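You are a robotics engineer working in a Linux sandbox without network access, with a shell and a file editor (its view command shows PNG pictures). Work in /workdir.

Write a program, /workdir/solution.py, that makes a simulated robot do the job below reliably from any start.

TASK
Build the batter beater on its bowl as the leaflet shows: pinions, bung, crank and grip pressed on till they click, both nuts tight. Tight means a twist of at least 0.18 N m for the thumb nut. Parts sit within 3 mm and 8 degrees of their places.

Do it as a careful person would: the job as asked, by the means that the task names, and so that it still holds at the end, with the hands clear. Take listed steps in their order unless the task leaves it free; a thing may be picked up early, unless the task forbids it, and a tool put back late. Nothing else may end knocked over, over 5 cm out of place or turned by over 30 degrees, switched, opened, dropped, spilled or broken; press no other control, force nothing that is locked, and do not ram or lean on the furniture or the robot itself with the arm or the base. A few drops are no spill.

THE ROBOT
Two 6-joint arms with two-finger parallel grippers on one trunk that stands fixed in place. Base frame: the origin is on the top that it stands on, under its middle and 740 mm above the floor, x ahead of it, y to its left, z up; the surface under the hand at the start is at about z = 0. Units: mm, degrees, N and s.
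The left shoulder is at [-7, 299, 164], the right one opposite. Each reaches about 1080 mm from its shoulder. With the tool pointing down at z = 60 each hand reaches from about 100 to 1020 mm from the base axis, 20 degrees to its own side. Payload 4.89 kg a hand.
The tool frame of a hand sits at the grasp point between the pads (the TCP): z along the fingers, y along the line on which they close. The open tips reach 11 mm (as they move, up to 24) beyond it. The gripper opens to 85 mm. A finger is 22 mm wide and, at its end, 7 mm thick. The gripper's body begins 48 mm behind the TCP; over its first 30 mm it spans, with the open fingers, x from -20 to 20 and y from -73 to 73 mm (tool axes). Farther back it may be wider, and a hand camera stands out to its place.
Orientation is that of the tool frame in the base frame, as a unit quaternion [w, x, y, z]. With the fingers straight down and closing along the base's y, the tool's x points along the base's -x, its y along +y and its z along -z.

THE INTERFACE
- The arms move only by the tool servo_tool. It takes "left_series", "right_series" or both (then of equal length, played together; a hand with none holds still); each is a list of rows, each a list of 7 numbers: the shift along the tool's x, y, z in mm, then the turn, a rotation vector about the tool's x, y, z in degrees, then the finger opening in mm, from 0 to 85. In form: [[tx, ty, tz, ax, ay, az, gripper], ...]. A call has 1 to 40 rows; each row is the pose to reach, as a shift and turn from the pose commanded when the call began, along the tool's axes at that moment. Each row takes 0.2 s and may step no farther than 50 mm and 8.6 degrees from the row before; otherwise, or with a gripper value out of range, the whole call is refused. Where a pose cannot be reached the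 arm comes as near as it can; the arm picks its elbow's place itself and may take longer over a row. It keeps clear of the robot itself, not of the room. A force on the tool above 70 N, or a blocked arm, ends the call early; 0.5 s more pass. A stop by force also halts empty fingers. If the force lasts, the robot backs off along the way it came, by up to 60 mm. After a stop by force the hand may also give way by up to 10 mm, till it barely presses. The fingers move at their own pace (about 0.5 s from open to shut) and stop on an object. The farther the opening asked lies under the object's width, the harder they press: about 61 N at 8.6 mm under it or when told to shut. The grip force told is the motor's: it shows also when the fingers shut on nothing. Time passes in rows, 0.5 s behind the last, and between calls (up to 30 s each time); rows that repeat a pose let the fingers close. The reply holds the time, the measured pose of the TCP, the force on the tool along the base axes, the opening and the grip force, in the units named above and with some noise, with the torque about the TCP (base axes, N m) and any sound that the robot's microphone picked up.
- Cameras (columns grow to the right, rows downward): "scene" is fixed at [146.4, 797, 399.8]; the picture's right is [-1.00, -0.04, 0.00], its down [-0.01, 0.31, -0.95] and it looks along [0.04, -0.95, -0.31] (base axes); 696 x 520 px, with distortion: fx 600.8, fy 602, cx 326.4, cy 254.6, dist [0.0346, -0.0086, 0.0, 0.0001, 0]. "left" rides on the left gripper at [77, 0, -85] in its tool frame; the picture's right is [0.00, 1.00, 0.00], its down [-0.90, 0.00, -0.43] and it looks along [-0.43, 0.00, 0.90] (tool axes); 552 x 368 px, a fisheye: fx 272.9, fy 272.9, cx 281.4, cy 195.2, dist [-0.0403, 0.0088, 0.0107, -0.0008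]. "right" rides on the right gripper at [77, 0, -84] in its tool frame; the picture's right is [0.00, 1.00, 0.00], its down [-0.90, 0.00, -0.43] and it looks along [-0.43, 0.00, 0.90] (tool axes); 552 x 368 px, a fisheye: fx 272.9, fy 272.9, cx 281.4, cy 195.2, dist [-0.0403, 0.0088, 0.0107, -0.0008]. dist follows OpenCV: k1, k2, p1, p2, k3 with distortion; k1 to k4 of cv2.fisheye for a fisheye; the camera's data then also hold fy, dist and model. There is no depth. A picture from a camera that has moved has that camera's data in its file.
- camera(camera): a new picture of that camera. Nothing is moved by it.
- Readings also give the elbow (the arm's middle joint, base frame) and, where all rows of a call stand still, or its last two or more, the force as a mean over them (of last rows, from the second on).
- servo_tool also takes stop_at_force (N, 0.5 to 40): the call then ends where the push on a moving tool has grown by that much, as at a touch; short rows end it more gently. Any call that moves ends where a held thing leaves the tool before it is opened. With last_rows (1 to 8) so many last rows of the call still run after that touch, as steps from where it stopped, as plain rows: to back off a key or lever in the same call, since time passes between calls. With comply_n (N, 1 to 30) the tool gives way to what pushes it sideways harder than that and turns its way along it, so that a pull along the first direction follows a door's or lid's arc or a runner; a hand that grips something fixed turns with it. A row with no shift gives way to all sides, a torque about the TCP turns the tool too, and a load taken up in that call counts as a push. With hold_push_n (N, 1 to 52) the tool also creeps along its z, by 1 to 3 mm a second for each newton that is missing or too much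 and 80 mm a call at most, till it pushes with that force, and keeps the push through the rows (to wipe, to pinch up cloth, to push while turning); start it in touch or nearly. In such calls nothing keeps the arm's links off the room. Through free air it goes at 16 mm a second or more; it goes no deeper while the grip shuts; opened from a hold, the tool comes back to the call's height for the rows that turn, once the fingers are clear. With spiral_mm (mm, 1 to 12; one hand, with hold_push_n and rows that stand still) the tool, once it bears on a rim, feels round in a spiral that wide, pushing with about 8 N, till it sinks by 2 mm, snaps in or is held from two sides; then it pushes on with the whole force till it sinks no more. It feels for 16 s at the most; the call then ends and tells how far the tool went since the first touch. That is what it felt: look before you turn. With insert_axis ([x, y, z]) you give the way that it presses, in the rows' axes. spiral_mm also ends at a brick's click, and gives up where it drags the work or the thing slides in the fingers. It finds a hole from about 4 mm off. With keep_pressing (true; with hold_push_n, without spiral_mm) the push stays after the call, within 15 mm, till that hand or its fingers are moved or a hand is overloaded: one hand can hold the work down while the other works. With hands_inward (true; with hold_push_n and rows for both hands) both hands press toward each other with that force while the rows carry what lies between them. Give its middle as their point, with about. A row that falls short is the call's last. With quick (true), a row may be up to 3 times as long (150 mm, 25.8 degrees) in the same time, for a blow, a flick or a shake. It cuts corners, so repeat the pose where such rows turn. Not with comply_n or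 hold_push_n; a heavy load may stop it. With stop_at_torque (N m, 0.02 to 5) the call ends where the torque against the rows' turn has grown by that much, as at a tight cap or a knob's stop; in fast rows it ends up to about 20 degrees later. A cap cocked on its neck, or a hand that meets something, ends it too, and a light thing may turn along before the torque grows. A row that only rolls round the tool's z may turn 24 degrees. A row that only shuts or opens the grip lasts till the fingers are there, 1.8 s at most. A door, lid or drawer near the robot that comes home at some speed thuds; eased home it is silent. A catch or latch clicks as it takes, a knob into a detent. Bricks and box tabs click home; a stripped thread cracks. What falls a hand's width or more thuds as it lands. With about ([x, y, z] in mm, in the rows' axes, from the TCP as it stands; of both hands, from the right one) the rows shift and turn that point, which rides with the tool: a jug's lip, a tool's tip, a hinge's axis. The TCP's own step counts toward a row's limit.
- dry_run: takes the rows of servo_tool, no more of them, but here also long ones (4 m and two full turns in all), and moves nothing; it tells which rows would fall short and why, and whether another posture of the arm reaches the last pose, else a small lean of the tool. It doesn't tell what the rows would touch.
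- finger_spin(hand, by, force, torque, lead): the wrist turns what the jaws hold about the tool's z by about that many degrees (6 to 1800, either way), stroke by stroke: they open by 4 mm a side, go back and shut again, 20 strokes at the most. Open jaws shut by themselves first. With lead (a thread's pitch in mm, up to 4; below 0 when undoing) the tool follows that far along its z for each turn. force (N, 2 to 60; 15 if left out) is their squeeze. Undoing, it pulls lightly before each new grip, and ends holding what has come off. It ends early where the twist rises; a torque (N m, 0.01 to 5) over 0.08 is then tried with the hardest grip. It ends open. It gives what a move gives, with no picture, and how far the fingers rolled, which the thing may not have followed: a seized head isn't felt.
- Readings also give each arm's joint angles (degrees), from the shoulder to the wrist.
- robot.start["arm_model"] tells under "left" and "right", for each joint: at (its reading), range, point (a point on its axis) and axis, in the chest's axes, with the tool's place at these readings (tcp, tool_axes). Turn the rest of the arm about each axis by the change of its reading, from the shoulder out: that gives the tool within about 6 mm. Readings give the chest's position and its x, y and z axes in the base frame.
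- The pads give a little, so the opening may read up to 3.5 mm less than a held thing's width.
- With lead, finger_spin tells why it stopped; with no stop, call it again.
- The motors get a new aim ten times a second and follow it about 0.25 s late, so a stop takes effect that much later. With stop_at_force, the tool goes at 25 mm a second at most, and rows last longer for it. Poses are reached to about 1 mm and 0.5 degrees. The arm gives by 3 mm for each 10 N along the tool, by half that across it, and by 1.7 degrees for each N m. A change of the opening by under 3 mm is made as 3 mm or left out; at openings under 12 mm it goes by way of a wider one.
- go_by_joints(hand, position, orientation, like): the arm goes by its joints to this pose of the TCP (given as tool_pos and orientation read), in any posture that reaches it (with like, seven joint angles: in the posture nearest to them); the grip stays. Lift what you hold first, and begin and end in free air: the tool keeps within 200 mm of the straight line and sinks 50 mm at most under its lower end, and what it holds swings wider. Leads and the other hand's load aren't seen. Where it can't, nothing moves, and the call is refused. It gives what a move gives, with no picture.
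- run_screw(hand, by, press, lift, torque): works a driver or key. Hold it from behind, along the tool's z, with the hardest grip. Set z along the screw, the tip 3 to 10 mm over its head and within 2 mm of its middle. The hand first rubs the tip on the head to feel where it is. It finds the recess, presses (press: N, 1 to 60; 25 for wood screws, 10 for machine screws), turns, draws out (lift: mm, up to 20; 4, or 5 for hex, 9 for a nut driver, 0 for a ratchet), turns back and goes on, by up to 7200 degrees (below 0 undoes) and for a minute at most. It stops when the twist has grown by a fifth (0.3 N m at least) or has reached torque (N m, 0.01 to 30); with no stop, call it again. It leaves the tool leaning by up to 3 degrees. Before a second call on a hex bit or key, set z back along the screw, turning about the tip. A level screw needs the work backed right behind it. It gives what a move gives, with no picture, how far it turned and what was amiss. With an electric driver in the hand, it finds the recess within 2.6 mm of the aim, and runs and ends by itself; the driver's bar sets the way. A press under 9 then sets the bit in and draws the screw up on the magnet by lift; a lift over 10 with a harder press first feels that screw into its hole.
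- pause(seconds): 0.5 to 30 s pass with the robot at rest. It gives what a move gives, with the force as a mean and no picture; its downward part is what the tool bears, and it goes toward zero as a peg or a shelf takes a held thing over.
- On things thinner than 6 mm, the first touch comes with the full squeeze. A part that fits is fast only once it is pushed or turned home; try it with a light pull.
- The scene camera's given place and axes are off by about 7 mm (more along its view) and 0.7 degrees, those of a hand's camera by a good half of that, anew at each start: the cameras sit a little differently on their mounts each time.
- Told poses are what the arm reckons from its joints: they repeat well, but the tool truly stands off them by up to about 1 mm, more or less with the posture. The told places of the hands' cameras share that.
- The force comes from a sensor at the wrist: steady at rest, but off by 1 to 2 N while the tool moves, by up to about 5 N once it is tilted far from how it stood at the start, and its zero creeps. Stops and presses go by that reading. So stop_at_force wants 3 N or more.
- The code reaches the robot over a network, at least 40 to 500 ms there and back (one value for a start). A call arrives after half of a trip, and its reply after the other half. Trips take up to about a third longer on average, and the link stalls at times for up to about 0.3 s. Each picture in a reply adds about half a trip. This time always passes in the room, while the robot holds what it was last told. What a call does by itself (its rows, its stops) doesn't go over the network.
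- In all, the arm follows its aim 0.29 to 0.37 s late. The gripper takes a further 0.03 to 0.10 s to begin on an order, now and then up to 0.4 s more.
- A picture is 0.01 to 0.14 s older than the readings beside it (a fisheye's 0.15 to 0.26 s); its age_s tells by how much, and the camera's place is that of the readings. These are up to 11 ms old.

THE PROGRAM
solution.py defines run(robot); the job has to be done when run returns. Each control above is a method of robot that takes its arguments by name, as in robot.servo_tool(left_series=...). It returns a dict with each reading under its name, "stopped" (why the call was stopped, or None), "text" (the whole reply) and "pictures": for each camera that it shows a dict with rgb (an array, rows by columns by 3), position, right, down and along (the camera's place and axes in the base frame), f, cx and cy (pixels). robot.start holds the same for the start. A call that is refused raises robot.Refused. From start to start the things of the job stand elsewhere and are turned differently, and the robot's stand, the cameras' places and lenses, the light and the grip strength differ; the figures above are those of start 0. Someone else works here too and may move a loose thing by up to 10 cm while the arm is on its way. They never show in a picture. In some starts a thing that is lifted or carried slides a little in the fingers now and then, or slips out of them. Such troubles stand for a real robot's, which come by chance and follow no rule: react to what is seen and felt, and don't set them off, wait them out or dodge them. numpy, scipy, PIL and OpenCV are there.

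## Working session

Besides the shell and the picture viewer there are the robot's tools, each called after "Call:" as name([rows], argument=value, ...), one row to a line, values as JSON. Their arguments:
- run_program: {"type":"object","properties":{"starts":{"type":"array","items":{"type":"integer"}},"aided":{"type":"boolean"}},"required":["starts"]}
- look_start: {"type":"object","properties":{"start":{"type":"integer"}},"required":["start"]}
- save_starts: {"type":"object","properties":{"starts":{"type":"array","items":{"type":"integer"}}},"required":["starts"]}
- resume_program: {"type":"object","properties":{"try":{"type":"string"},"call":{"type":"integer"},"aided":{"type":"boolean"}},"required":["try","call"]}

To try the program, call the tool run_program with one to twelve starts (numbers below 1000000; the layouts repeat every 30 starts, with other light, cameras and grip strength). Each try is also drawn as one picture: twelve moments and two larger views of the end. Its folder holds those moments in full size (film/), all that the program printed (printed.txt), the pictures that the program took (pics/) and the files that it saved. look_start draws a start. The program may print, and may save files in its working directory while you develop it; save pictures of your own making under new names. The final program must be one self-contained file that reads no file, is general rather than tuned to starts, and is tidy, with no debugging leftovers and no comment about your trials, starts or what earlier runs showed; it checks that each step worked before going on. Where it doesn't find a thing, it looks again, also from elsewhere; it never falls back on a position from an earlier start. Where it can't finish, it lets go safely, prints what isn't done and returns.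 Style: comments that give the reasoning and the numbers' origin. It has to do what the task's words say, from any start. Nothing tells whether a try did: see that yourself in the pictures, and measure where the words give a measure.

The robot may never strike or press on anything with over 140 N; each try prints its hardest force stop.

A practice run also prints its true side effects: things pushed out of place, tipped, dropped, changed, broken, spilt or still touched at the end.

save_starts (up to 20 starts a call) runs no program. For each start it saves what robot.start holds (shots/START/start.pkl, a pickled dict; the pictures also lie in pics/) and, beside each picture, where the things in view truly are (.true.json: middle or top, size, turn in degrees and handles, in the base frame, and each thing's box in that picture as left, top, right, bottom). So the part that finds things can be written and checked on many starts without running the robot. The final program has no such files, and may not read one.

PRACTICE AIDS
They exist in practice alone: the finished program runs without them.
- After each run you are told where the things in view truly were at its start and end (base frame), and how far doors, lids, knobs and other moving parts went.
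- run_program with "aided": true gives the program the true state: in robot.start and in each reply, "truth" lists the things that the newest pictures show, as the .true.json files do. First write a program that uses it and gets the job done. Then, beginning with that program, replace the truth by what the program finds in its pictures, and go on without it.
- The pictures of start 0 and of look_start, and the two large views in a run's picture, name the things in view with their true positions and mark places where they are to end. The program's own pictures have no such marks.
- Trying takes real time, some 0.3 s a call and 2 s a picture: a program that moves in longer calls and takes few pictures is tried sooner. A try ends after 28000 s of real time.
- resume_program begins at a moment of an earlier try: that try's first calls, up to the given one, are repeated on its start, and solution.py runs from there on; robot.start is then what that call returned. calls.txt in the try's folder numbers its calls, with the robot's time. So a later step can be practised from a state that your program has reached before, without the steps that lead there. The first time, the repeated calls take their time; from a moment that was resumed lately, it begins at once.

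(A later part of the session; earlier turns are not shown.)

View /tmp/a.png

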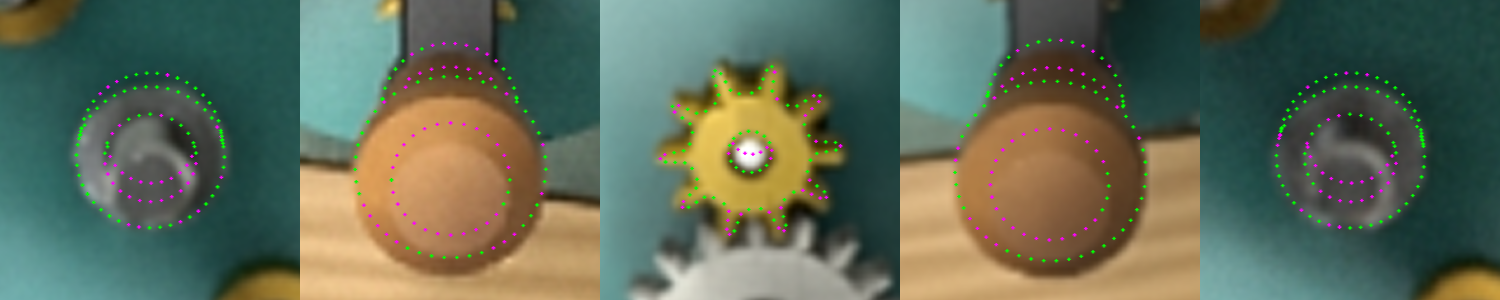

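```bash
cd /workdir && ls && wc -l sol/*.py && cat sol/head.py sol/motion.py
```

```text
__pycache__
bak
dev
m.png
m2.png
mk.sh
p.sh
pics
runs
shots
sol
solution.py
start0
   87 sol/head.py
  114 sol/motion.py
  193 sol/shapes.py
  847 sol/task.py
  332 sol/vision.py
 1573 total
"""Build the batter beater on its bowl, in the leaflet's order.

Every part is found by laying a model of its edges over the hand cameras' pictures. It is taken from above, seen again
in the jaws, and lowered onto its place by feel. A step counts as done once the part is seen on its seat and, where
that applies, its click is heard or its twist is measured. Units are mm, degrees and N; poses are 4 x 4 matrices.
"""
import contextlib
import itertools
import math
from dataclasses import dataclass, field, replace

import cv2
import numpy as np
from scipy import fft
from scipy.spatial.transform import Rotation


class Trouble(Exception):
    """A step could not be done."""


# ---------------------------------------------------------------- geometry

def rigid(x=0.0, y=0.0, z=0.0, yaw=0.0):
    """4 x 4 pose of an upright thing."""
    c, s = math.cos(math.radians(yaw)), math.sin(math.radians(yaw))
    return np.array([[c, -s, 0, x], [s, c, 0, y], [0, 0, 1, z], [0, 0, 0, 1.0]])


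def twist(six):
    """4 x 4 pose from a shift (mm) and a rotation vector (degrees)."""
    pose = np.eye(4)
    pose[:3, :3] = cv2.Rodrigues(np.radians(np.asarray(six[3:], float)))[0]
    pose[:3, 3] = six[:3]
    return pose


def untwist(pose):
    """The reverse of twist."""
    return np.r_[pose[:3, 3], np.degrees(cv2.Rodrigues(pose[:3, :3])[0].ravel())]


def tipped(tilt):
    """4 x 4 pose of a thing that is tipped about its y axis."""
    return twist([0, 0, 0, 0, tilt, 0])


def apply(pose, points):
    return np.asarray(points, float) @ pose[:3, :3].T + pose[:3, 3]


def yaw_of(pose):
    return math.degrees(math.atan2(pose[1, 0], pose[0, 0]))


def tilt_of(pose):
    """The reverse of tipped, in whole degrees from -179 to 180."""
    return -round(wrap(round(math.degrees(math.atan2(pose[2, 0], pose[2, 2])))))


def wrap(angle, period=360.0):
    """The angle brought to within half a period of zero."""
    return (angle + period / 2) % period - period / 2


def heading(yaw):
    """Level unit vector."""
    return np.array([math.cos(math.radians(yaw)), math.sin(math.radians(yaw))])


def sunflower(index, spacing):
    """Points that cover a disc evenly from its middle outward; no place is farther from one than 1.2 spacings."""
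    return spacing * math.sqrt(index) * heading(137.5 * index)


def apart(a, b):
    """Level distance between two poses."""
    return float(np.hypot(*(a[:2, 3] - b[:2, 3])))


def raised(pose, by):
    return rigid(z=by) @ pose


def upright(pose, z):
    """The pose without its lean, at this height."""
    return rigid(*pose[:2, 3], z, yaw_of(pose))


# ---------------------------------------------------------------- the arms

FINGERS_DOWN = np.diag([-1.0, 1.0, -1.0])
ROUNDING = np.array([0.8, 0.8, 0.8, 0.4, 0.4, 0.4])  # poses are reached to about 1 mm and 0.5 degrees
GIVE = 0.39  # mm that the command runs ahead of the tool for each N of push along it


def tool_frame(pose):
    """4 x 4 frame of [x, y, z, yaw, pitch, roll]; at zero angles the fingers point down, the camera is to -x."""
    frame = np.eye(4)
    frame[:3, :3] = Rotation.from_euler('ZYX', [pose[3], -pose[4], pose[5]], degrees=True).as_matrix() @ FINGERS_DOWN
    frame[:3, 3] = pose[:3]
    return frame


def tool_pose(frame, near_yaw):
    """The reverse of tool_frame, with the yaw counted on from near_yaw."""
    yaw, pitch, roll = Rotation.from_matrix(frame[:3, :3] @ FINGERS_DOWN).as_euler('ZYX', degrees=True)
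    return np.array([*frame[:3, 3], near_yaw + wrap(yaw - near_yaw), -pitch, roll])


class Arm:
    """Moves one hand through poses given in the base frame.

    servo_tool's rows count from the commanded pose, which is never told. `aim` stands in for it: it is reckoned on
    from the rows, and drawn toward the readings.
    """

    def __init__(self, robot, hand):
        self.robot, self.hand = robot, hand
        self.sounds = []
        self.opening = 85.0
        self.read(robot.start, 0.0)
        self.aim = self.pose.copy()

    def read(self, reply, near_yaw):
        w, x, y, z = reply[self.hand + '_orientation']
        self.frame = np.eye(4)
        self.frame[:3, :3] = Rotation.from_quat([x, y, z, w]).as_matrix()
        self.frame[:3, 3] = reply[self.hand + '_tool_pos']
        self.pose = tool_pose(self.frame, near_yaw)
        self.gap = reply[self.hand + '_finger_gap']
        self.force = np.array(reply[self.hand + '_force'])
        self.moment = np.array(reply[self.hand + '_moment'])
        self.stopped = reply['stopped']
        self.short = any('out of reach' in key for key in reply)
        self.leant = any('leant on' in key for key in reply)
        if 'heard' in reply:
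            self.sounds.append(reply['heard'])

    def path(self, way, step, turn):
        """Poses, each with its opening, at most step mm and turn degrees apart. A short waypoint keeps the remaining
        values; a bare number is a new opening, made while the hand stands still."""
        poses, a = [], np.r_[self.aim, self.opening]
        for point in way:
            b = np.r_[a[:6], point] if np.isscalar(point) else np.r_[point, a[len(point):]]
            length, angle = np.linalg.norm(b[:3] - a[:3]), np.linalg.norm(b[3:6] - a[3:6])
            count = max(1, math.ceil(length / step), math.ceil(angle / turn))
            poses += [a + (b - a) * (i + 1) / count for i in range(count)]
            a = b
        return poses

    def rows(self, poses):
        """The argument of servo_tool or dry_run for these poses."""
        back, series = np.linalg.inv(tool_frame(self.aim)), []
        for pose in poses:
            step = back @ tool_frame(pose)
            turn = Rotation.from_matrix(step[:3, :3]).as_rotvec(degrees=True)
            series.append(np.r_[step[:3, 3], turn, np.clip(pose[6], 0, 85)].tolist())
        return {self.hand + '_series': series}

    def reaches(self, *way):
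        """Whether the arm can go this way. Only the rows' ends are tried, so the last 110 mm down are cut fine."""
        *way, goal = way
        descent = [np.add(goal, [0, 0, over, 0, 0, 0]) for over in range(110, -1, -10)]
        return self.robot.dry_run(**self.rows(self.path(way + descent, 80, 30)[-40:]))['text'].startswith('every row')

    def move(self, *way, opening=None, step=40.0, turn=8.0, rest=0, **options):
        """Go through the waypoints, then rest for so many rows. True if nothing stopped the hand."""
        self.opening = self.opening if opening is None else opening
        poses = self.path(way or [self.aim], step, turn)
        poses += [poses[-1]] * rest
        while poses:
            # One call holds 40 rows, and its rotation vectors have to stay under half a turn.
            count = min(40, next((i for i, pose in enumerate(poses) if abs(pose[3] - self.aim[3]) > 170), 40))
            now, poses = poses[:count], poses[count:]
            reply = self.robot.servo_tool(**self.rows(now), **options)
            self.opening = now[-1][6]
            self.read(reply, (self.aim[3] + now[-1][3]) / 2)
            self.track(now[-1][:6], options)
            if self.stopped or self.short or self.leant:
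                return False
        return True

    def push(self):
        """The force with which the tool presses down; a reading is off by up to 3 N, or 6 N if the tool leans far."""
        return self.force[2] if self.force[2] > (3 if abs(self.pose[4]) < 20 else 7) else 0.0

    def track(self, goal, options):
        """Bring the stand-in for the commanded pose up to date after a call."""
        push = self.push()
        # The arm stops at whole millimetres and half degrees, so an error up to that says little about the command.
        # It is heeded in part after long moves, where it averages out, and not at all in fine ones.
        error, far = self.pose - goal, np.linalg.norm(goal[:3] - self.aim[:3]) > 30
        self.aim = self.pose - np.clip(error, -ROUNDING, ROUNDING) * (0.7 if far else 1)
        if push or 'hold_push_n' in options:
            self.aim[[0, 1, 4, 5]] = goal[[0, 1, 4, 5]]  # a pressing arm bends sideways and springs back
        if push or self.stopped or 'hold_push_n' in options:
            self.aim[2] = self.pose[2] - GIVE * push

    def to_height(self, z, **options):
        return self.move([*self.aim[:2], z], **options)
```

```bash
cd /workdir && cat sol/task.py
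```

```text
# ---------------------------------------------------------------- the leaflet

@dataclass
class Step:
    """Putting one part on. Places and heights are in the frame of the work: the bowl's, from step 4 the deck's."""
    shape: Shape
    place: tuple
    entry: float  # height of the part's origin at which it begins to go on
    seat: float  # and at which it sits
    width: float  # of the part where the jaws take it
    tips: float  # height of the fingertips over its origin
    yaw: float = -90.0  # of the hand, chosen so that the fingers pass what is on the deck by then
    click: tuple = None  # to press it home: finger opening, shift away from the deck's middle, height of its top face


DECK_HEIGHT = 93.5  # the 88 mm bowl and the deck's plate
NUT_PITCH, NUT_TRAVEL = 1.0, 6.0  # M6 studs; the nut goes 6 mm from the thread's start to the bridge
TIGHT = 0.18  # N m, as the task says
STROKE_START, STROKE_END = -55, -222  # the yaws between which the left wrist turns freely over the deck

ON_BOWL = [*(Step(WHISK, xy, 20, 4.5, 12.8, 67, 90) for xy in SOCKETS),
           Step(DECK, (0, 0), 125.5, DECK_HEIGHT, 12.1, 2, 180)]
ON_DECK = [*(Step(BUSH, xy, 19, -5.5, 19, 7.5) for xy in SOCKETS),
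           Step(BUNG, (-40.3, -32.4), 0, -7, 23.5, 9, click=(0, 0, 18.3)),  # the filler hole, measured by touch
           Step(WASHER, (0, 0), 21, 0, 21, 1.5, -125),
           Step(GEAR, (0, 0), 21, 8.7, 12.1, 20),
           *(Step(PINION, xy, 19, 8.5, 28, 2, click=(12, 3, 10.2)) for xy in SOCKETS),
           *(Step(POST, xy, 44.5, 0, 15.3, 10, -180) for xy in STUDS),
           Step(BRIDGE, (0, 0), 64.7, 27, 26, 1.5, -180),
           *(Step(NUT, xy, 44.5, 41.5, 25.2, 4) for xy in STUDS),
           Step(CRANK, (0, 0), 64.7, 52.5, 19.2, 2, click=(12, 0, 14)),
           Step(GRIP, CRANK_PIN, 76.3, 61, 23.6, 14, click=(0, 0, 33.3))]


# ---------------------------------------------------------------- the hands

SETTLE = 2  # rows of rest before a picture: the arm lags by 0.37 s and the picture by 0.26 s at most


class Setback(Exception):
    """This attempt at a step failed; another may work."""


class Slipped(Setback):
    """The part has left the jaws."""


def persist(attempts, action, *arguments):
    """Do the action, and do it again after a setback."""
    for left in reversed(range(attempts)):
        try:
            return action(*arguments)
        except Setback as setback:
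            if not left:
                raise Trouble(setback) from None
            print(f'Trying again: {setback}.')


def off_leaflet(points):
    """Distance to where the leaflet may be. It stands to the right with its foot 300 mm or more ahead, leans back
    by 35 degrees and is up to 265 mm high."""
    x, y, z = points.T
    return np.max([0.82 * (300 - x) + 0.57 * z, y - 20, z - 265], 0)


def clearance(tool, gap, things, load=()):
    """Least level distance, up to 3 mm, from the things to a hand that comes straight down to this pose with the
    points of its load. It counts for less the deeper the hand gets into where the leaflet may be."""
    tip = tip_reach(gap)
    finger = [(11, gap / 2, tip), (11, gap / 2 + 9, tip), (11, gap / 2 + 16, tip - 20), (11, gap / 2 + 32, tip - 40)]
    body = [(20, 45, -48), (20, 73, -48), (38, 45, -80), (38, 38, -120), (38, 38, -160)]
    camera = [(x, y, -65) for x in (50, 75, 100) for y in (-20, 0, 20)]
    mirrored = [(across * x, side * y, z) for x, y, z in finger + body for across in (-1, 0, 1) for side in (-1, 1)]
    points = apply(tool, [*mirrored, *camera, *load])
    least = min(3, 3 + off_leaflet(points).min() / 25, apply(tool, camera)[:, 2].min() - BOARD - 5)
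    for shape, pose in things:
        local = apply(np.linalg.inv(pose), points)[:, None]
        radii = shape.solids[:, 2] + 3 * (shape in (GEAR, PINION))  # with their teeth
        gaps = np.linalg.norm(local[..., :2] - shape.solids[:, :2], axis=2) - radii
        least = min(least, np.where(local[..., 2] < shape.solids[:, 4] + 2, gaps, np.inf).min())
    return least


def rescue_grips(step, tilt):
    """Ways to hold a stray part: the tool frame in its frame, its width between the jaws, and its tilt when let go.

    The first ones tip a fallen part a quarter turn about the line on which the jaws close, with the fingertips'
    corners 1.5 mm over the ground before and after. Let go 15 degrees short, it falls into its new stance by itself;
    only a whisk needs its stand. The other grips just serve to move it. Tall parts are taken by the shaft."""
    shape, side, after = step.shape, np.sign(tilt), 90 * (tilt == 180)
    stance, foot = shape.stance(tilt), step.tips if shape.tall else 1.5
    _, y, z = shape.points[shape.points[:, 2] > foot + 3].T
    spot, width, length = np.array([0, (y.min() + y.max()) / 2, 0]), np.ptp(y), z[np.abs(y) < 11].max()
    floors = {angle: 1.5 - shape.stance(angle)[2, 3] for angle in (tilt, after)} | {0: foot}
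    grips = []
    # The fingers' lean after the turn, and the camera's side. Only a steep grip reaches down to the crank's thin end,
    # or to the collar of a part that stands on its head.
    for angle, camera in ([(55, 1), (50, -1)] * (shape is not CRANK and not after) + [(75, 1)]) * bool(tilt):
        grip = tipped(-after - angle * side) @ tool_frame([0, 0, 0, 90 + 90 * side * camera, 0, 0])
        ups = np.array([tipped(each)[2, :3] for each in (tilt, after)])
        heights = [floors[tilt], floors[after]] + 11 * np.abs(ups @ grip[:3, 0])
        spot = grip[:3, 3] = np.linalg.solve([*ups, (0, 1, 0)], [*heights, spot[1]])
        grips.append((grip, width, after + 15 * side * (shape is not WHISK)))
    holds = [(apply(stance, spot)[:2], yaw, width) for yaw in (0, 180)]
    holds += [((side * length / 2, 0), yaw, length) for yaw in (90, 270) if 0 < abs(tilt) < 180 and not shape.tall]
    for lean, (xy, yaw, width) in itertools.product((0, 15, 30), holds):
        # Leaning, the tips' lower corner is kept as high as before, and brought nearer to the part's middle.
        tips = [*(xy - 0.25 * lean * heading(yaw)), floors[tilt] + stance[2, 3] + 0.19 * lean, yaw, -lean, 0]
        grips.append((np.linalg.inv(stance) @ tool_frame(tips), width, tilt))
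    return [(grip @ rigid(z=-tip_reach(width)), width, release) for grip, width, release in grips]


class Hand(Arm):
    """An arm with its camera and with what it holds."""

    def __init__(self, robot, hand):
        super().__init__(robot, hand)
        self.side = 1 if hand == 'left' else -1
        self.yaw = -90.0 * self.side  # the middle of this wrist's range when it is over the kit
        self.mount = np.eye(4)
        self.load = None  # the Step of the part in the jaws
        self.held, self.origin = np.eye(4), None  # its pose in the tool frame, and where it was taken

    def pose_of(self, frame):
        return tool_pose(frame, self.yaw)

    def wrist_room(self, pose, things):
        """Least distance from the wrist's joints and the forearm's end, taken as balls of 58 mm, to the boards, the
        leaflet and the things. The force sensor feels nothing that they touch. The lengths are those of arm_model."""
        tool = tool_frame(pose)
        centre = apply(tool, [0, 0, -242])
        x, y = centre[:2] - (60, 420 * self.side)
        shoulder_turn = math.atan2(y, x) + self.side * math.asin(134 / max(math.hypot(x, y), 134))
        across = np.r_[heading(math.degrees(shoulder_turn) + 90), 0]
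        link = np.cross(tool[:3, 2], across)
        joint = centre - 100 * link / np.linalg.norm(link)
        balls = np.array([centre, joint, joint + 127 * self.side * across])
        rooms = [np.maximum(np.linalg.norm(balls[:, :2] - place[:2, 3], axis=1) - shape.radius,
                            balls[:, 2] - place[2, 3] - shape.top) for shape, place in things]
        return np.min([balls[:, 2] - BOARD, off_leaflet(balls), *rooms]) - 58

    def loads(self):
        return [(self.load.shape, self.frame @ self.held)] if self.load else []

    def hang(self):
        """How far the lowest of fingers and load is under the TCP."""
        return max([FINGER_TIP] + [self.pose[2] - shape.lowest(pose) for shape, pose in self.loads()])

    def view(self):
        return View(self.robot.camera(camera=self.hand)['pictures'][self.hand], self.mount, self.frame, self.gap)

    def look(self, *way, **options):
        self.move(*way, rest=SETTLE, **options)
        return self.view()

    def move(self, *way, **options):
        went = super().move(*way, **options)
        if self.load and self.gap < 3:  # no part has a thinner place than the whisk's 6 mm tip
            name, self.load = self.load.shape.name, None
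            raise Slipped(f'the {name} slipped out')
        return went

    def let_go(self):
        """Take the push off, so that the arm doesn't spring forward; then open the jaws and draw them clear."""
        self.load, (x, y, z) = None, self.aim[:3]
        eased = [[x, y, self.pose[2] + 0.3]] * 3 if self.push() else []
        self.move(*eased, self.gap + 8, [x, y, max(z, self.pose[2]) + 15], step=8)

    def parking_way(self):
        """From over the bowl to behind the own shoulder, where the other arm can reach across."""
        return [[x, y * self.side, z, self.yaw, 0, 0]
                for x, y, z in ((170, 110, 480), (100, 120, 620), (-20, 170, 680), (-130, 240, 680))]


# ---------------------------------------------------------------- the job

# Where a camera is held, in turn, to look for things: over the left board, the right board, and the top between them.
LEFT_BOARD, RIGHT_BOARD, MIDDLE = (130, 215), (130, -215), (190, 0)
BARE = [(400, 160, 0), (340, 60, 0), (400, 300, 0)]  # on the top ahead of the boards, where a hand has room to lean
BOWL_ROOM = 163.0  # x of the bowl from which the deck and the hand clear the camera mast, whose bracket ends at x = 73
WORK_SEEN = 0.35  # likeness; the work has 0.45 or more where it stands, and under 0.3 by chance
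WHOLE_BOWL = round_part('bowl', [(73, 0, DECK_HEIGHT)])
FEELING = (*range(16), *np.arange(0.5, 12))  # a sunflower's spots to 1.6 mm round, then those in between


class Job:
    def __init__(self, robot):
        self.left, self.right = Hand(robot, 'left'), Hand(robot, 'right')
        self.base, self.work = BOWL, None  # what parts are put on, and its pose
        self.built = []  # (shape, pose in the frame of the work)
        self.loose = []  # (shape, pose) as last seen
        self.fell = {}  # the kinds of part that may no longer stand upright, and where to look for them
        self.stands = []  # the places from which whisks were taken
        self.barred = []  # the hand's goals on the way to which it got stuck
        self.missed = []  # (shape, pose) of finds that a closer look didn't bear out
        self.to_do = ON_BOWL + ON_DECK
        self.screwed = 0.0  # how far the present nut has been run down

    # ---- getting about

    def top(self):
        """The height of the tallest thing: at first the whisks on their board."""
        tops = [self.work[2, 3] + pose[2, 3] + shape.top for shape, pose in self.built]
        return max(tops + [BOARD + WHISK.top if self.base is BOWL else DECK_HEIGHT + DECK.top])

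    def route(self, hand, goal):
        """Waypoints up, across 25 mm over everything, and down to the goal."""
        high = max(self.top() + 25 + hand.hang(), goal[2])
        up = [[*hand.aim[:2], high]] if hand.aim[2] < high - 1 else []
        return up + [[*goal[:2], high, *goal[3:]]] + [goal] * int(goal[2] < high - 1)

    def look_at(self, hand, xy, z, yaw=None, **options):
        """A picture with the camera, which sits 77 mm beside the TCP, nearly over xy."""
        yaw = hand.yaw if yaw is None else yaw
        return hand.look(*self.route(hand, [*(np.add(xy, 50 * heading(yaw))), z, yaw, 0, 0]), **options)

    # ---- finding things

    def calibrate(self, hand, deck):
        """Find how the camera sits, from pictures of the deck. Turning the hand shows the camera's shift, shifting
        it the camera's turn. The first turn is small; each picture then tells where to look in the next."""
        views = []
        for turn, height, shift in ((1, 150, (0, 0)), (1.25, 110, (0, 0)), (1.6, 150, (60, 0)), (2, 100, (0, 0)),
                                    (2, 150, (0, -60)), (2.35, 125, (40, 20))):
            views.append(self.look_at(hand, deck[:2, 3] + shift, deck[2, 3] + height, hand.yaw * turn, opening=60))
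            for _ in range(2):
                deck = fit(DECK, deck, views, (5, 5, 0, 0, 0, 5), 12, mount_slack=(4, 4, 6, 0.6, 0.6, 0.6))
        scores = [likeness(DECK, deck, [view]) for view in views]
        if min(scores) < max(DECK.least, 0.8 * max(scores)):
            hand.mount[:] = np.eye(4)
            return None
        return deck

    def prepare_camera(self, hand, height, sights):
        # The camera may sit a centimetre nearer or farther than told, and the deck then looks higher or lower.
        heights = height + np.arange(-12, 13, 6)
        for xy in sights * 2:
            view = self.look_at(hand, xy, height + 210, opening=60)
            for _, deck in find(DECK, [view], heights, around(rigid(*xy), 160), count=1)[:1]:
                deck = self.calibrate(hand, upright(deck, height - DECK.bottom))
                if deck is not None:
                    return deck
        raise Trouble('the deck was not found')

    def sightings(self, search, shape, views, xy, reach):
        """(likeness, pose) of such parts beside the work; of a kind that may have fallen also on it."""
        work, middle = [(self.model(), self.work)], rigid(*xy)
        seen = search(shape, views, (BOARD, 0), around(middle, reach), work)
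        seen = [(score, pose) for score, pose in seen if apart(pose, self.work) > 50]
        if shape in self.fell and self.base is DECK and apart(middle, self.work) < reach + 60:
            seen += search(shape, views, [DECK_HEIGHT], around(self.work, 60), work)
        return seen

    def is_free(self, shape, pose):
        """Whether no other part is known to be there, and this one hasn't twice been missed there."""
        return (all(overlap(shape, pose, *other) < 0 for other in self.loose + self.parts_on())
                and sum(kind is shape and overlap(shape, pose, kind, place) > 0 for kind, place in self.missed) < 2)

    def survey(self, hand, xy, wanted):
        """List the parts that are still to go on, looking round xy from three places. If none of the wanted kind
        stands there, it is looked for on its side or its head."""
        views = [self.look_at(hand, np.add(xy, offset), 215, opening=60) for offset in ((55, 15), (-45, 15), (0, -40))]
        kinds = {step.shape for step in self.to_do if (step in ON_BOWL) == (self.base is BOWL)}
        seen = [(score, shape, pose) for shape in kinds for score, pose in self.sightings(find, shape, views, xy, 190)]
        # Where two finds overlap, the likelier one stands; the grip is wood on wood and looks a little like anything.
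< truncated lines 268-572 >
...over its entry. Gives what target gives."""
        for _ in range(4):
            over = self.top() + 25 - step.shape.bottom - self.work[2, 3]
            view = hand.look(*self.route(hand, self.tool_for(hand, rigid(*step.place), over)))
            self.refit_load(hand, view)
            if not self.see_work(hand, view):
                continue
            place, entry = self.target(hand, view, step)
            way = [self.tool_for(hand, entry, z) for z in (over - 5, step.entry + 5)]
            view = hand.look(*way, step=5, stop_at_force=5)
            self.refit_load(hand, view)
            if self.see_work(hand, view):
                return place, entry
        raise Setback('the work did not stand still')

    def approach_with_deck(self, hand, step, tips):
        """The deck hides the bowl from above, so the bowl is checked from the side, on the way there."""
        before = self.work
        aside = self.tool_for(hand, rigid(), self.top() + 40) + [0, 170, 0, 0, 0, 0]
        view = hand.look(*self.route(hand, aside))
        self.refit_load(hand, view)
        if not self.see_work(hand, view, 7):
            raise Setback('the bowl has moved')
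        self.work, entry = before, rigid(*tips)
        self.refit_load(hand, hand.look(*self.route(hand, self.tool_for(hand, entry, step.entry + 15))))
        return rigid(), entry

    def line_up(self, hand, place, z):
        """Hold the part over its place. What the arm's rounding leaves is made up by a degree or so of lean."""
        hand.move(self.tool_for(hand, place, z), step=5, stop_at_force=5)
        part = hand.frame @ hand.held
        miss = (self.work @ raised(place, z) - part)[:2, 3]
        if np.linalg.norm(miss) > 0.3:
            x, y = np.clip(np.degrees(miss / hand.hang()), -1.2, 1.2)
            leant = twist([0, 0, 0, y, -x, 0]) @ tool_frame(hand.aim)
            hand.move([*hand.aim[:3], *hand.pose_of(leant)[3:]])

    def lower(self, hand, place, height, end, margin, spots=FEELING):
        """Lower the part from height till it is within margin of end. Where it lands on a rim it is lifted and set
        down a little aside, in a sunflower's pattern: rubbing it about would drag the light bowl along."""
        shape, middle, tries = hand.load.shape, np.zeros(2), 0
        while tries < len(spots):
            aside = sunflower(spots[tries], 0.42)  # the fits have 0.5 mm of play
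            offset = middle + aside
            turn = (-1) ** tries * math.degrees(np.linalg.norm(aside) / shape.radius) * bool(shape.period)
            self.line_up(hand, rigid(*offset) @ place @ rigid(yaw=turn), height + 2)
            hand.to_height(hand.aim[2] - (self.height_of_load(hand) - end + margin), step=2, stop_at_force=4)
            before, height, tries = height, self.height_of_load(hand), tries + 1
            if height < end + margin:
                return True
            if height < before - 4:  # past one rim and onto the next
                middle, tries = offset, 1
        return False

    def insert(self, hand, step, place, entry):
        """Where the peg leans, the part first catches its tip and then leads it upright."""
        height = step.entry + 1
        if entry is not place and self.lower(hand, entry, height, step.entry - 5, 2):
            height = self.height_of_load(hand) - 2
        # Until it is pressed, a part that clicks stays up to 4 mm over its seat.
        margin = min(5.5 if step.click else 3, 0.6 * (step.entry - step.seat))
        if not self.lower(hand, place, height, step.seat, margin):
            raise Setback(f'the {step.shape.name} did not go on')

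    def set_down(self, hand, pose):
        """Set the held part down in this pose, on a board or the top."""
        place = np.linalg.inv(self.work) @ pose
        place, bottom = raised(place, -place[2, 3]), place[2, 3]
        hand.move(*self.route(hand, self.tool_for(hand, place, bottom + 25)))
        if hand.leant:
            raise Setback('the arm met something')
        shape, spots = hand.load.shape, [0]
        if shape.name == WHISK.name and not tilt_of(pose):
            # Its foot, 70 mm under the jaws, has to find the stand's hole; 70 spots reach 3.5 mm round.
            view, spots = hand.look(), range(70)
            self.refit_load(hand, view)
            pads = view.tool @ rigid(z=FINGER_TIP - 4)
            seen = fit(shape, view.tool @ hand.held, [view], (0.5, 0.5, 0.5, 1, 1, 1), 3.5, about=pads)
            hand.held = np.linalg.inv(view.tool) @ seen
        self.lower(hand, place, bottom + 20, bottom, 3, spots)
        hand.let_go()
        hand.to_height(hand.aim[2] + 45, step=15)
        self.loose.insert(0, (self.to_do[0].shape, pose))

    def check_seat(self, hand, step, place):
        """Draw back and see the part on its seat, if need be from other places. Gives its pose on the work."""
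        shape, seat, (x, y, _, yaw, _, _) = step.shape, raised(place, step.seat), hand.aim
        high = max(self.top(), self.work[2, 3] + step.seat + shape.top) + 25 + FINGER_TIP
        for shift in (25, -20, 5):  # never straight over it: from there an empty socket looks much like a part
            view = hand.look([*hand.aim[:2], high], [*((x, y) + shift * heading(yaw)), high + 10, yaw, 0, 0])
            if shape is DECK:
                self.base, self.built = DECK, []
                self.see_work(hand, view)
                return np.eye(4)
            self.built.append((shape, seat))
            self.see_work(hand, view)
            *others, (_, pose) = self.parts_on()
            if shape is WHISK:
                pose = fit_leaning(pose, [view], 0, 1, others)
            else:
                pose = fit(shape, pose, [view], (0.5, 0.5, 1.5, 0, 0, 3 * bool(shape.period)), 3.5, others)
            if likeness(shape, pose, [view], others) > 0.6 * shape.least:
                return np.linalg.inv(self.work) @ pose
            self.built.pop()
        self.fell[shape], self.loose = self.work[:2, 3], []
        raise Setback(f'the {shape.name} was not seen on its seat')

    def square_deck(self, hand, step):
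        """As its lip goes in, the deck may turn the light bowl under it by some degrees. The whisks' tips then stand
        off their holes' middles to opposite sides, and the deck is lifted a little and turned after them."""
        for _ in range(4):
            leans = self.whisk_leans(hand, step)
            turn = np.median([0] + [math.degrees(-lean[0] / socket[1]) for lean, socket in zip(leans, SOCKETS)])
            if abs(turn) < 2:
                return
            goal = hand.pose_of(self.grasp_frame(step, self.work, hand.aim[3], 0))
            self.reach_down(hand, goal)
            self.shut_on(hand, step, self.work, goal)
            hand.move(goal + [0, 0, 3, 0, 0, 0], goal + [0, 0, 3, turn, 0, 0], step=2, turn=2)
            hand.to_height(goal[2] - 3, step=1, stop_at_force=4)
            hand.let_go()
        raise Setback('the deck did not stay square to the bowl')

    def press(self, hand, step, place):
        """Press the part home with the fingertips; in the jaws it would slide before it clicks."""
        opening, outward, top = step.click
        xy = place[:2, 3] * (1 + outward / max(np.linalg.norm(place[:2, 3]), 1))
        x, y, z = apply(self.work, [*xy, step.seat + top + FINGER_TIP])
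        hand.move(*self.route(hand, [x, y, z + 12, yaw_of(self.work) + step.yaw, 0, 0]), opening=opening, step=25)
        # The hand aims well under the part's top, since the arm and the crank's free end give by some millimetres.
        touched = not hand.move([x, y, z + 7], [x, y, z - 8], step=2, stop_at_force=4)
        if touched and hand.pose[2] < z + 6:
            for force in (20, 35, 45, 52):  # push fits take 5 to 45 N
                if 'snap' not in hand.sounds:
                    hand.move(rest=4, hold_push_n=force)
        hand.to_height(hand.pose[2] + 5, step=10)
        if 'snap' not in hand.sounds:
            raise Setback(f'the {step.shape.name} did not click')

    def nut_height(self, step):
        return self.work[2, 3] + step.seat - min(self.screwed, NUT_TRAVEL)

    def run_down(self, hand, step, place):
        """Turn the nut in strokes of the wrist till it sits down."""
        (x, y), opening, turning = (self.work @ place)[:2, 3], step.width + 8, True
        reach = step.tips + FINGER_TIP
        hand.move(*self.route(hand, [x, y, self.nut_height(step) + reach + 20, STROKE_START, 0, 0]), opening=opening)
        if not hand.move([x, y, self.nut_height(step) + reach], step=5, stop_at_force=5):
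            raise Setback('the fingers met something on their way to the thumb nut')
        while turning and self.screwed < NUT_TRAVEL + 3:
            at = [x, y, self.nut_height(step) + reach]
            hand.move([*hand.aim[:2], at[2]], opening, [*at, hand.aim[3], 0, 0], *[[*at, STROKE_START]] * 2, 0, turn=20)
            if abs(hand.gap - step.width) > 3:
                hand.let_go()
                raise Setback('the thumb nut was not between the jaws')
            # A stop by torque comes 0.25 s late, so the last turn is made slowly.
            pace = 20 if self.screwed < NUT_TRAVEL - 0.7 else 8
            turning = hand.move([*hand.aim[:3], STROKE_END], turn=pace, hold_push_n=7, stop_at_torque=0.1)
            self.screwed += NUT_PITCH * (STROKE_START - hand.pose[3]) / 360
        hand.let_go()

    def wring(self, hand, step):
        """Tighten the nut with the fingertips pressed on its top. Held in the jaws it would turn the light bowl along;
        a press of 42 N holds that fast, and the tips slip at about 0.008 N m a newton, before the thread can strip."""
        (x, y), z = hand.aim[:2], self.nut_height(step) + NUT.top + FINGER_TIP
        hand.move([x, y, z + 8, hand.aim[3], 0, 0], [x, y, z + 8, STROKE_START], 12, turn=20)
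        if hand.move([x, y, z - 6], step=2, stop_at_force=4):
            raise Setback('the thumb nut was not under the fingers')
        hand.move(rest=4, hold_push_n=42)
        twists = []
        while len(twists) < 10 and sum(value > 1.5 * TIGHT for value in twists) < 2:
            hand.move([*hand.aim[:3], hand.aim[3] - 5], turn=2.5, rest=2, hold_push_n=42)
            twists.append(hand.moment[2])
        hand.let_go()
        return sum(value > TIGHT + 0.04 for value in twists) >= 2  # one reading scatters by 0.02

    def tighten(self, hand, step, place):
        while self.screwed < NUT_TRAVEL + 3:
            self.run_down(hand, step, place)
            if self.wring(hand, step):
                self.built[-1] = NUT, raised(place, step.seat - NUT_TRAVEL)
                return
        raise Trouble('a thumb nut did not come tight')

    def make_room(self, hand):
        """Draw the bowl forward, away from the mast, with the shut fingers on the inside of its front wall."""
        for _ in range(3):
            x, y = self.work[:2, 3]
            if x > BOWL_ROOM - 5:
                return
            # With their tips at z = 72 the fingers meet the wall 58.4 mm from the bowl's axis.
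            hand.move(*self.route(hand, [x + 45, y, 130, 90, 0, 0]), opening=0)
            if hand.to_height(72 + FINGER_TIP, step=5, stop_at_force=5):
                hand.move([BOWL_ROOM + 58.4, y], step=4, stop_at_force=10)
                hand.move([hand.aim[0] - 10, y], step=10)
            self.see_work(hand, self.look_at(hand, (x, y), 190))

    def put_on(self, hand, step):
        """Fetch the part and set it on its seat. Gives its place."""
        if hand.load:
            self.set_down(hand, hand.origin)  # taken anew, it sits in the jaws as it should
            self.find_work(hand)  # and with nothing in the way, the work shows best
        if self.base is BOWL:
            self.make_room(hand)
        tips = np.mean(self.whisk_leans(hand, step), 0) if step.shape is DECK else None
        place = rigid(*step.place)
        try:
            self.fetch(hand, step)
            hand.sounds.clear()
            place, entry = self.approach(hand, step) if tips is None else self.approach_with_deck(hand, step, tips)
            self.insert(hand, step, place, entry)
        except Slipped:
            self.fell[step.shape], self.loose = hand.pose[:2], []
            if apart(hand.frame, self.work @ place) > 10:
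                raise
            # From just over its place it may well have dropped onto its seat.
        hand.let_go()
        self.check_seat(hand, step, place)
        return place

    def fasten(self, hand, step, place):
        try:
            if step.shape is NUT:
                self.tighten(hand, step, place)
            elif step.shape is DECK:
                self.square_deck(hand, step)
            elif step.click and 'snap' not in hand.sounds:
                self.press(hand, step, place)
        except Setback:
            self.see_work(hand, self.look_at(hand, self.work[:2, 3], self.top() + 70))
            raise

    def do(self, hand, steps):
        for step in steps:
            place, self.screwed = persist(8, self.put_on, hand, step), 0.0
            persist(3, self.fasten, hand, step, place)
            self.to_do, self.barred, self.missed = self.to_do[1:], [], []

    def build(self):
        """The right arm does what lies on the left board and the left arm the rest, since neither can fold to reach
        in front of its own shoulder."""
        left, right = self.left, self.right
        for hand in (left, right):
            hand.to_height(max(360, hand.aim[2]))
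        left.move([330, 150, 380, -45, 0, 0], [260, 180, 400, -60], *left.parking_way())
        right.move([330, -400, 380, 20, 0, 0], [260, -180, 340, 60], [200, 0, 260, 90])
        self.prepare_camera(right, BOARD, [(90, 215), (150, 290), (150, 140)])
        self.find_work(right)
        self.see_work(right, self.look_at(right, self.work[:2, 3], 190))
        self.do(right, ON_BOWL)
        right.move(*self.route(right, [170, -60, 260, 90, 0, 0]), *right.parking_way())
        left.move(*left.parking_way()[-2::-1], [200, 0, 320])
        self.work = self.prepare_camera(left, DECK_HEIGHT + DECK.bottom, [self.work[:2, 3], MIDDLE])
        self.loose = []
        self.do(left, ON_DECK)
        self.see_work(left, self.look_at(left, self.work[:2, 3], self.top() + 70, opening=60))
        left.to_height(self.top() + 130)

    def give_up(self):
        """Set down what is held and draw the hands clear."""
        for hand in (self.left, self.right):
            with contextlib.suppress(Setback, hand.robot.Refused):
                if hand.load:
                    self.set_down(hand, hand.origin)
                hand.to_height(max(hand.aim[2], 260))


def run(robot):
    job = Job(robot)
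    try:
        job.build()
    except (Trouble, robot.Refused) as trouble:
        job.give_up()
        print(f'Stopped: {trouble}. Not done:', ', '.join(step.shape.name for step in job.to_do))
    else:
        print('The batter beater is built.')
```

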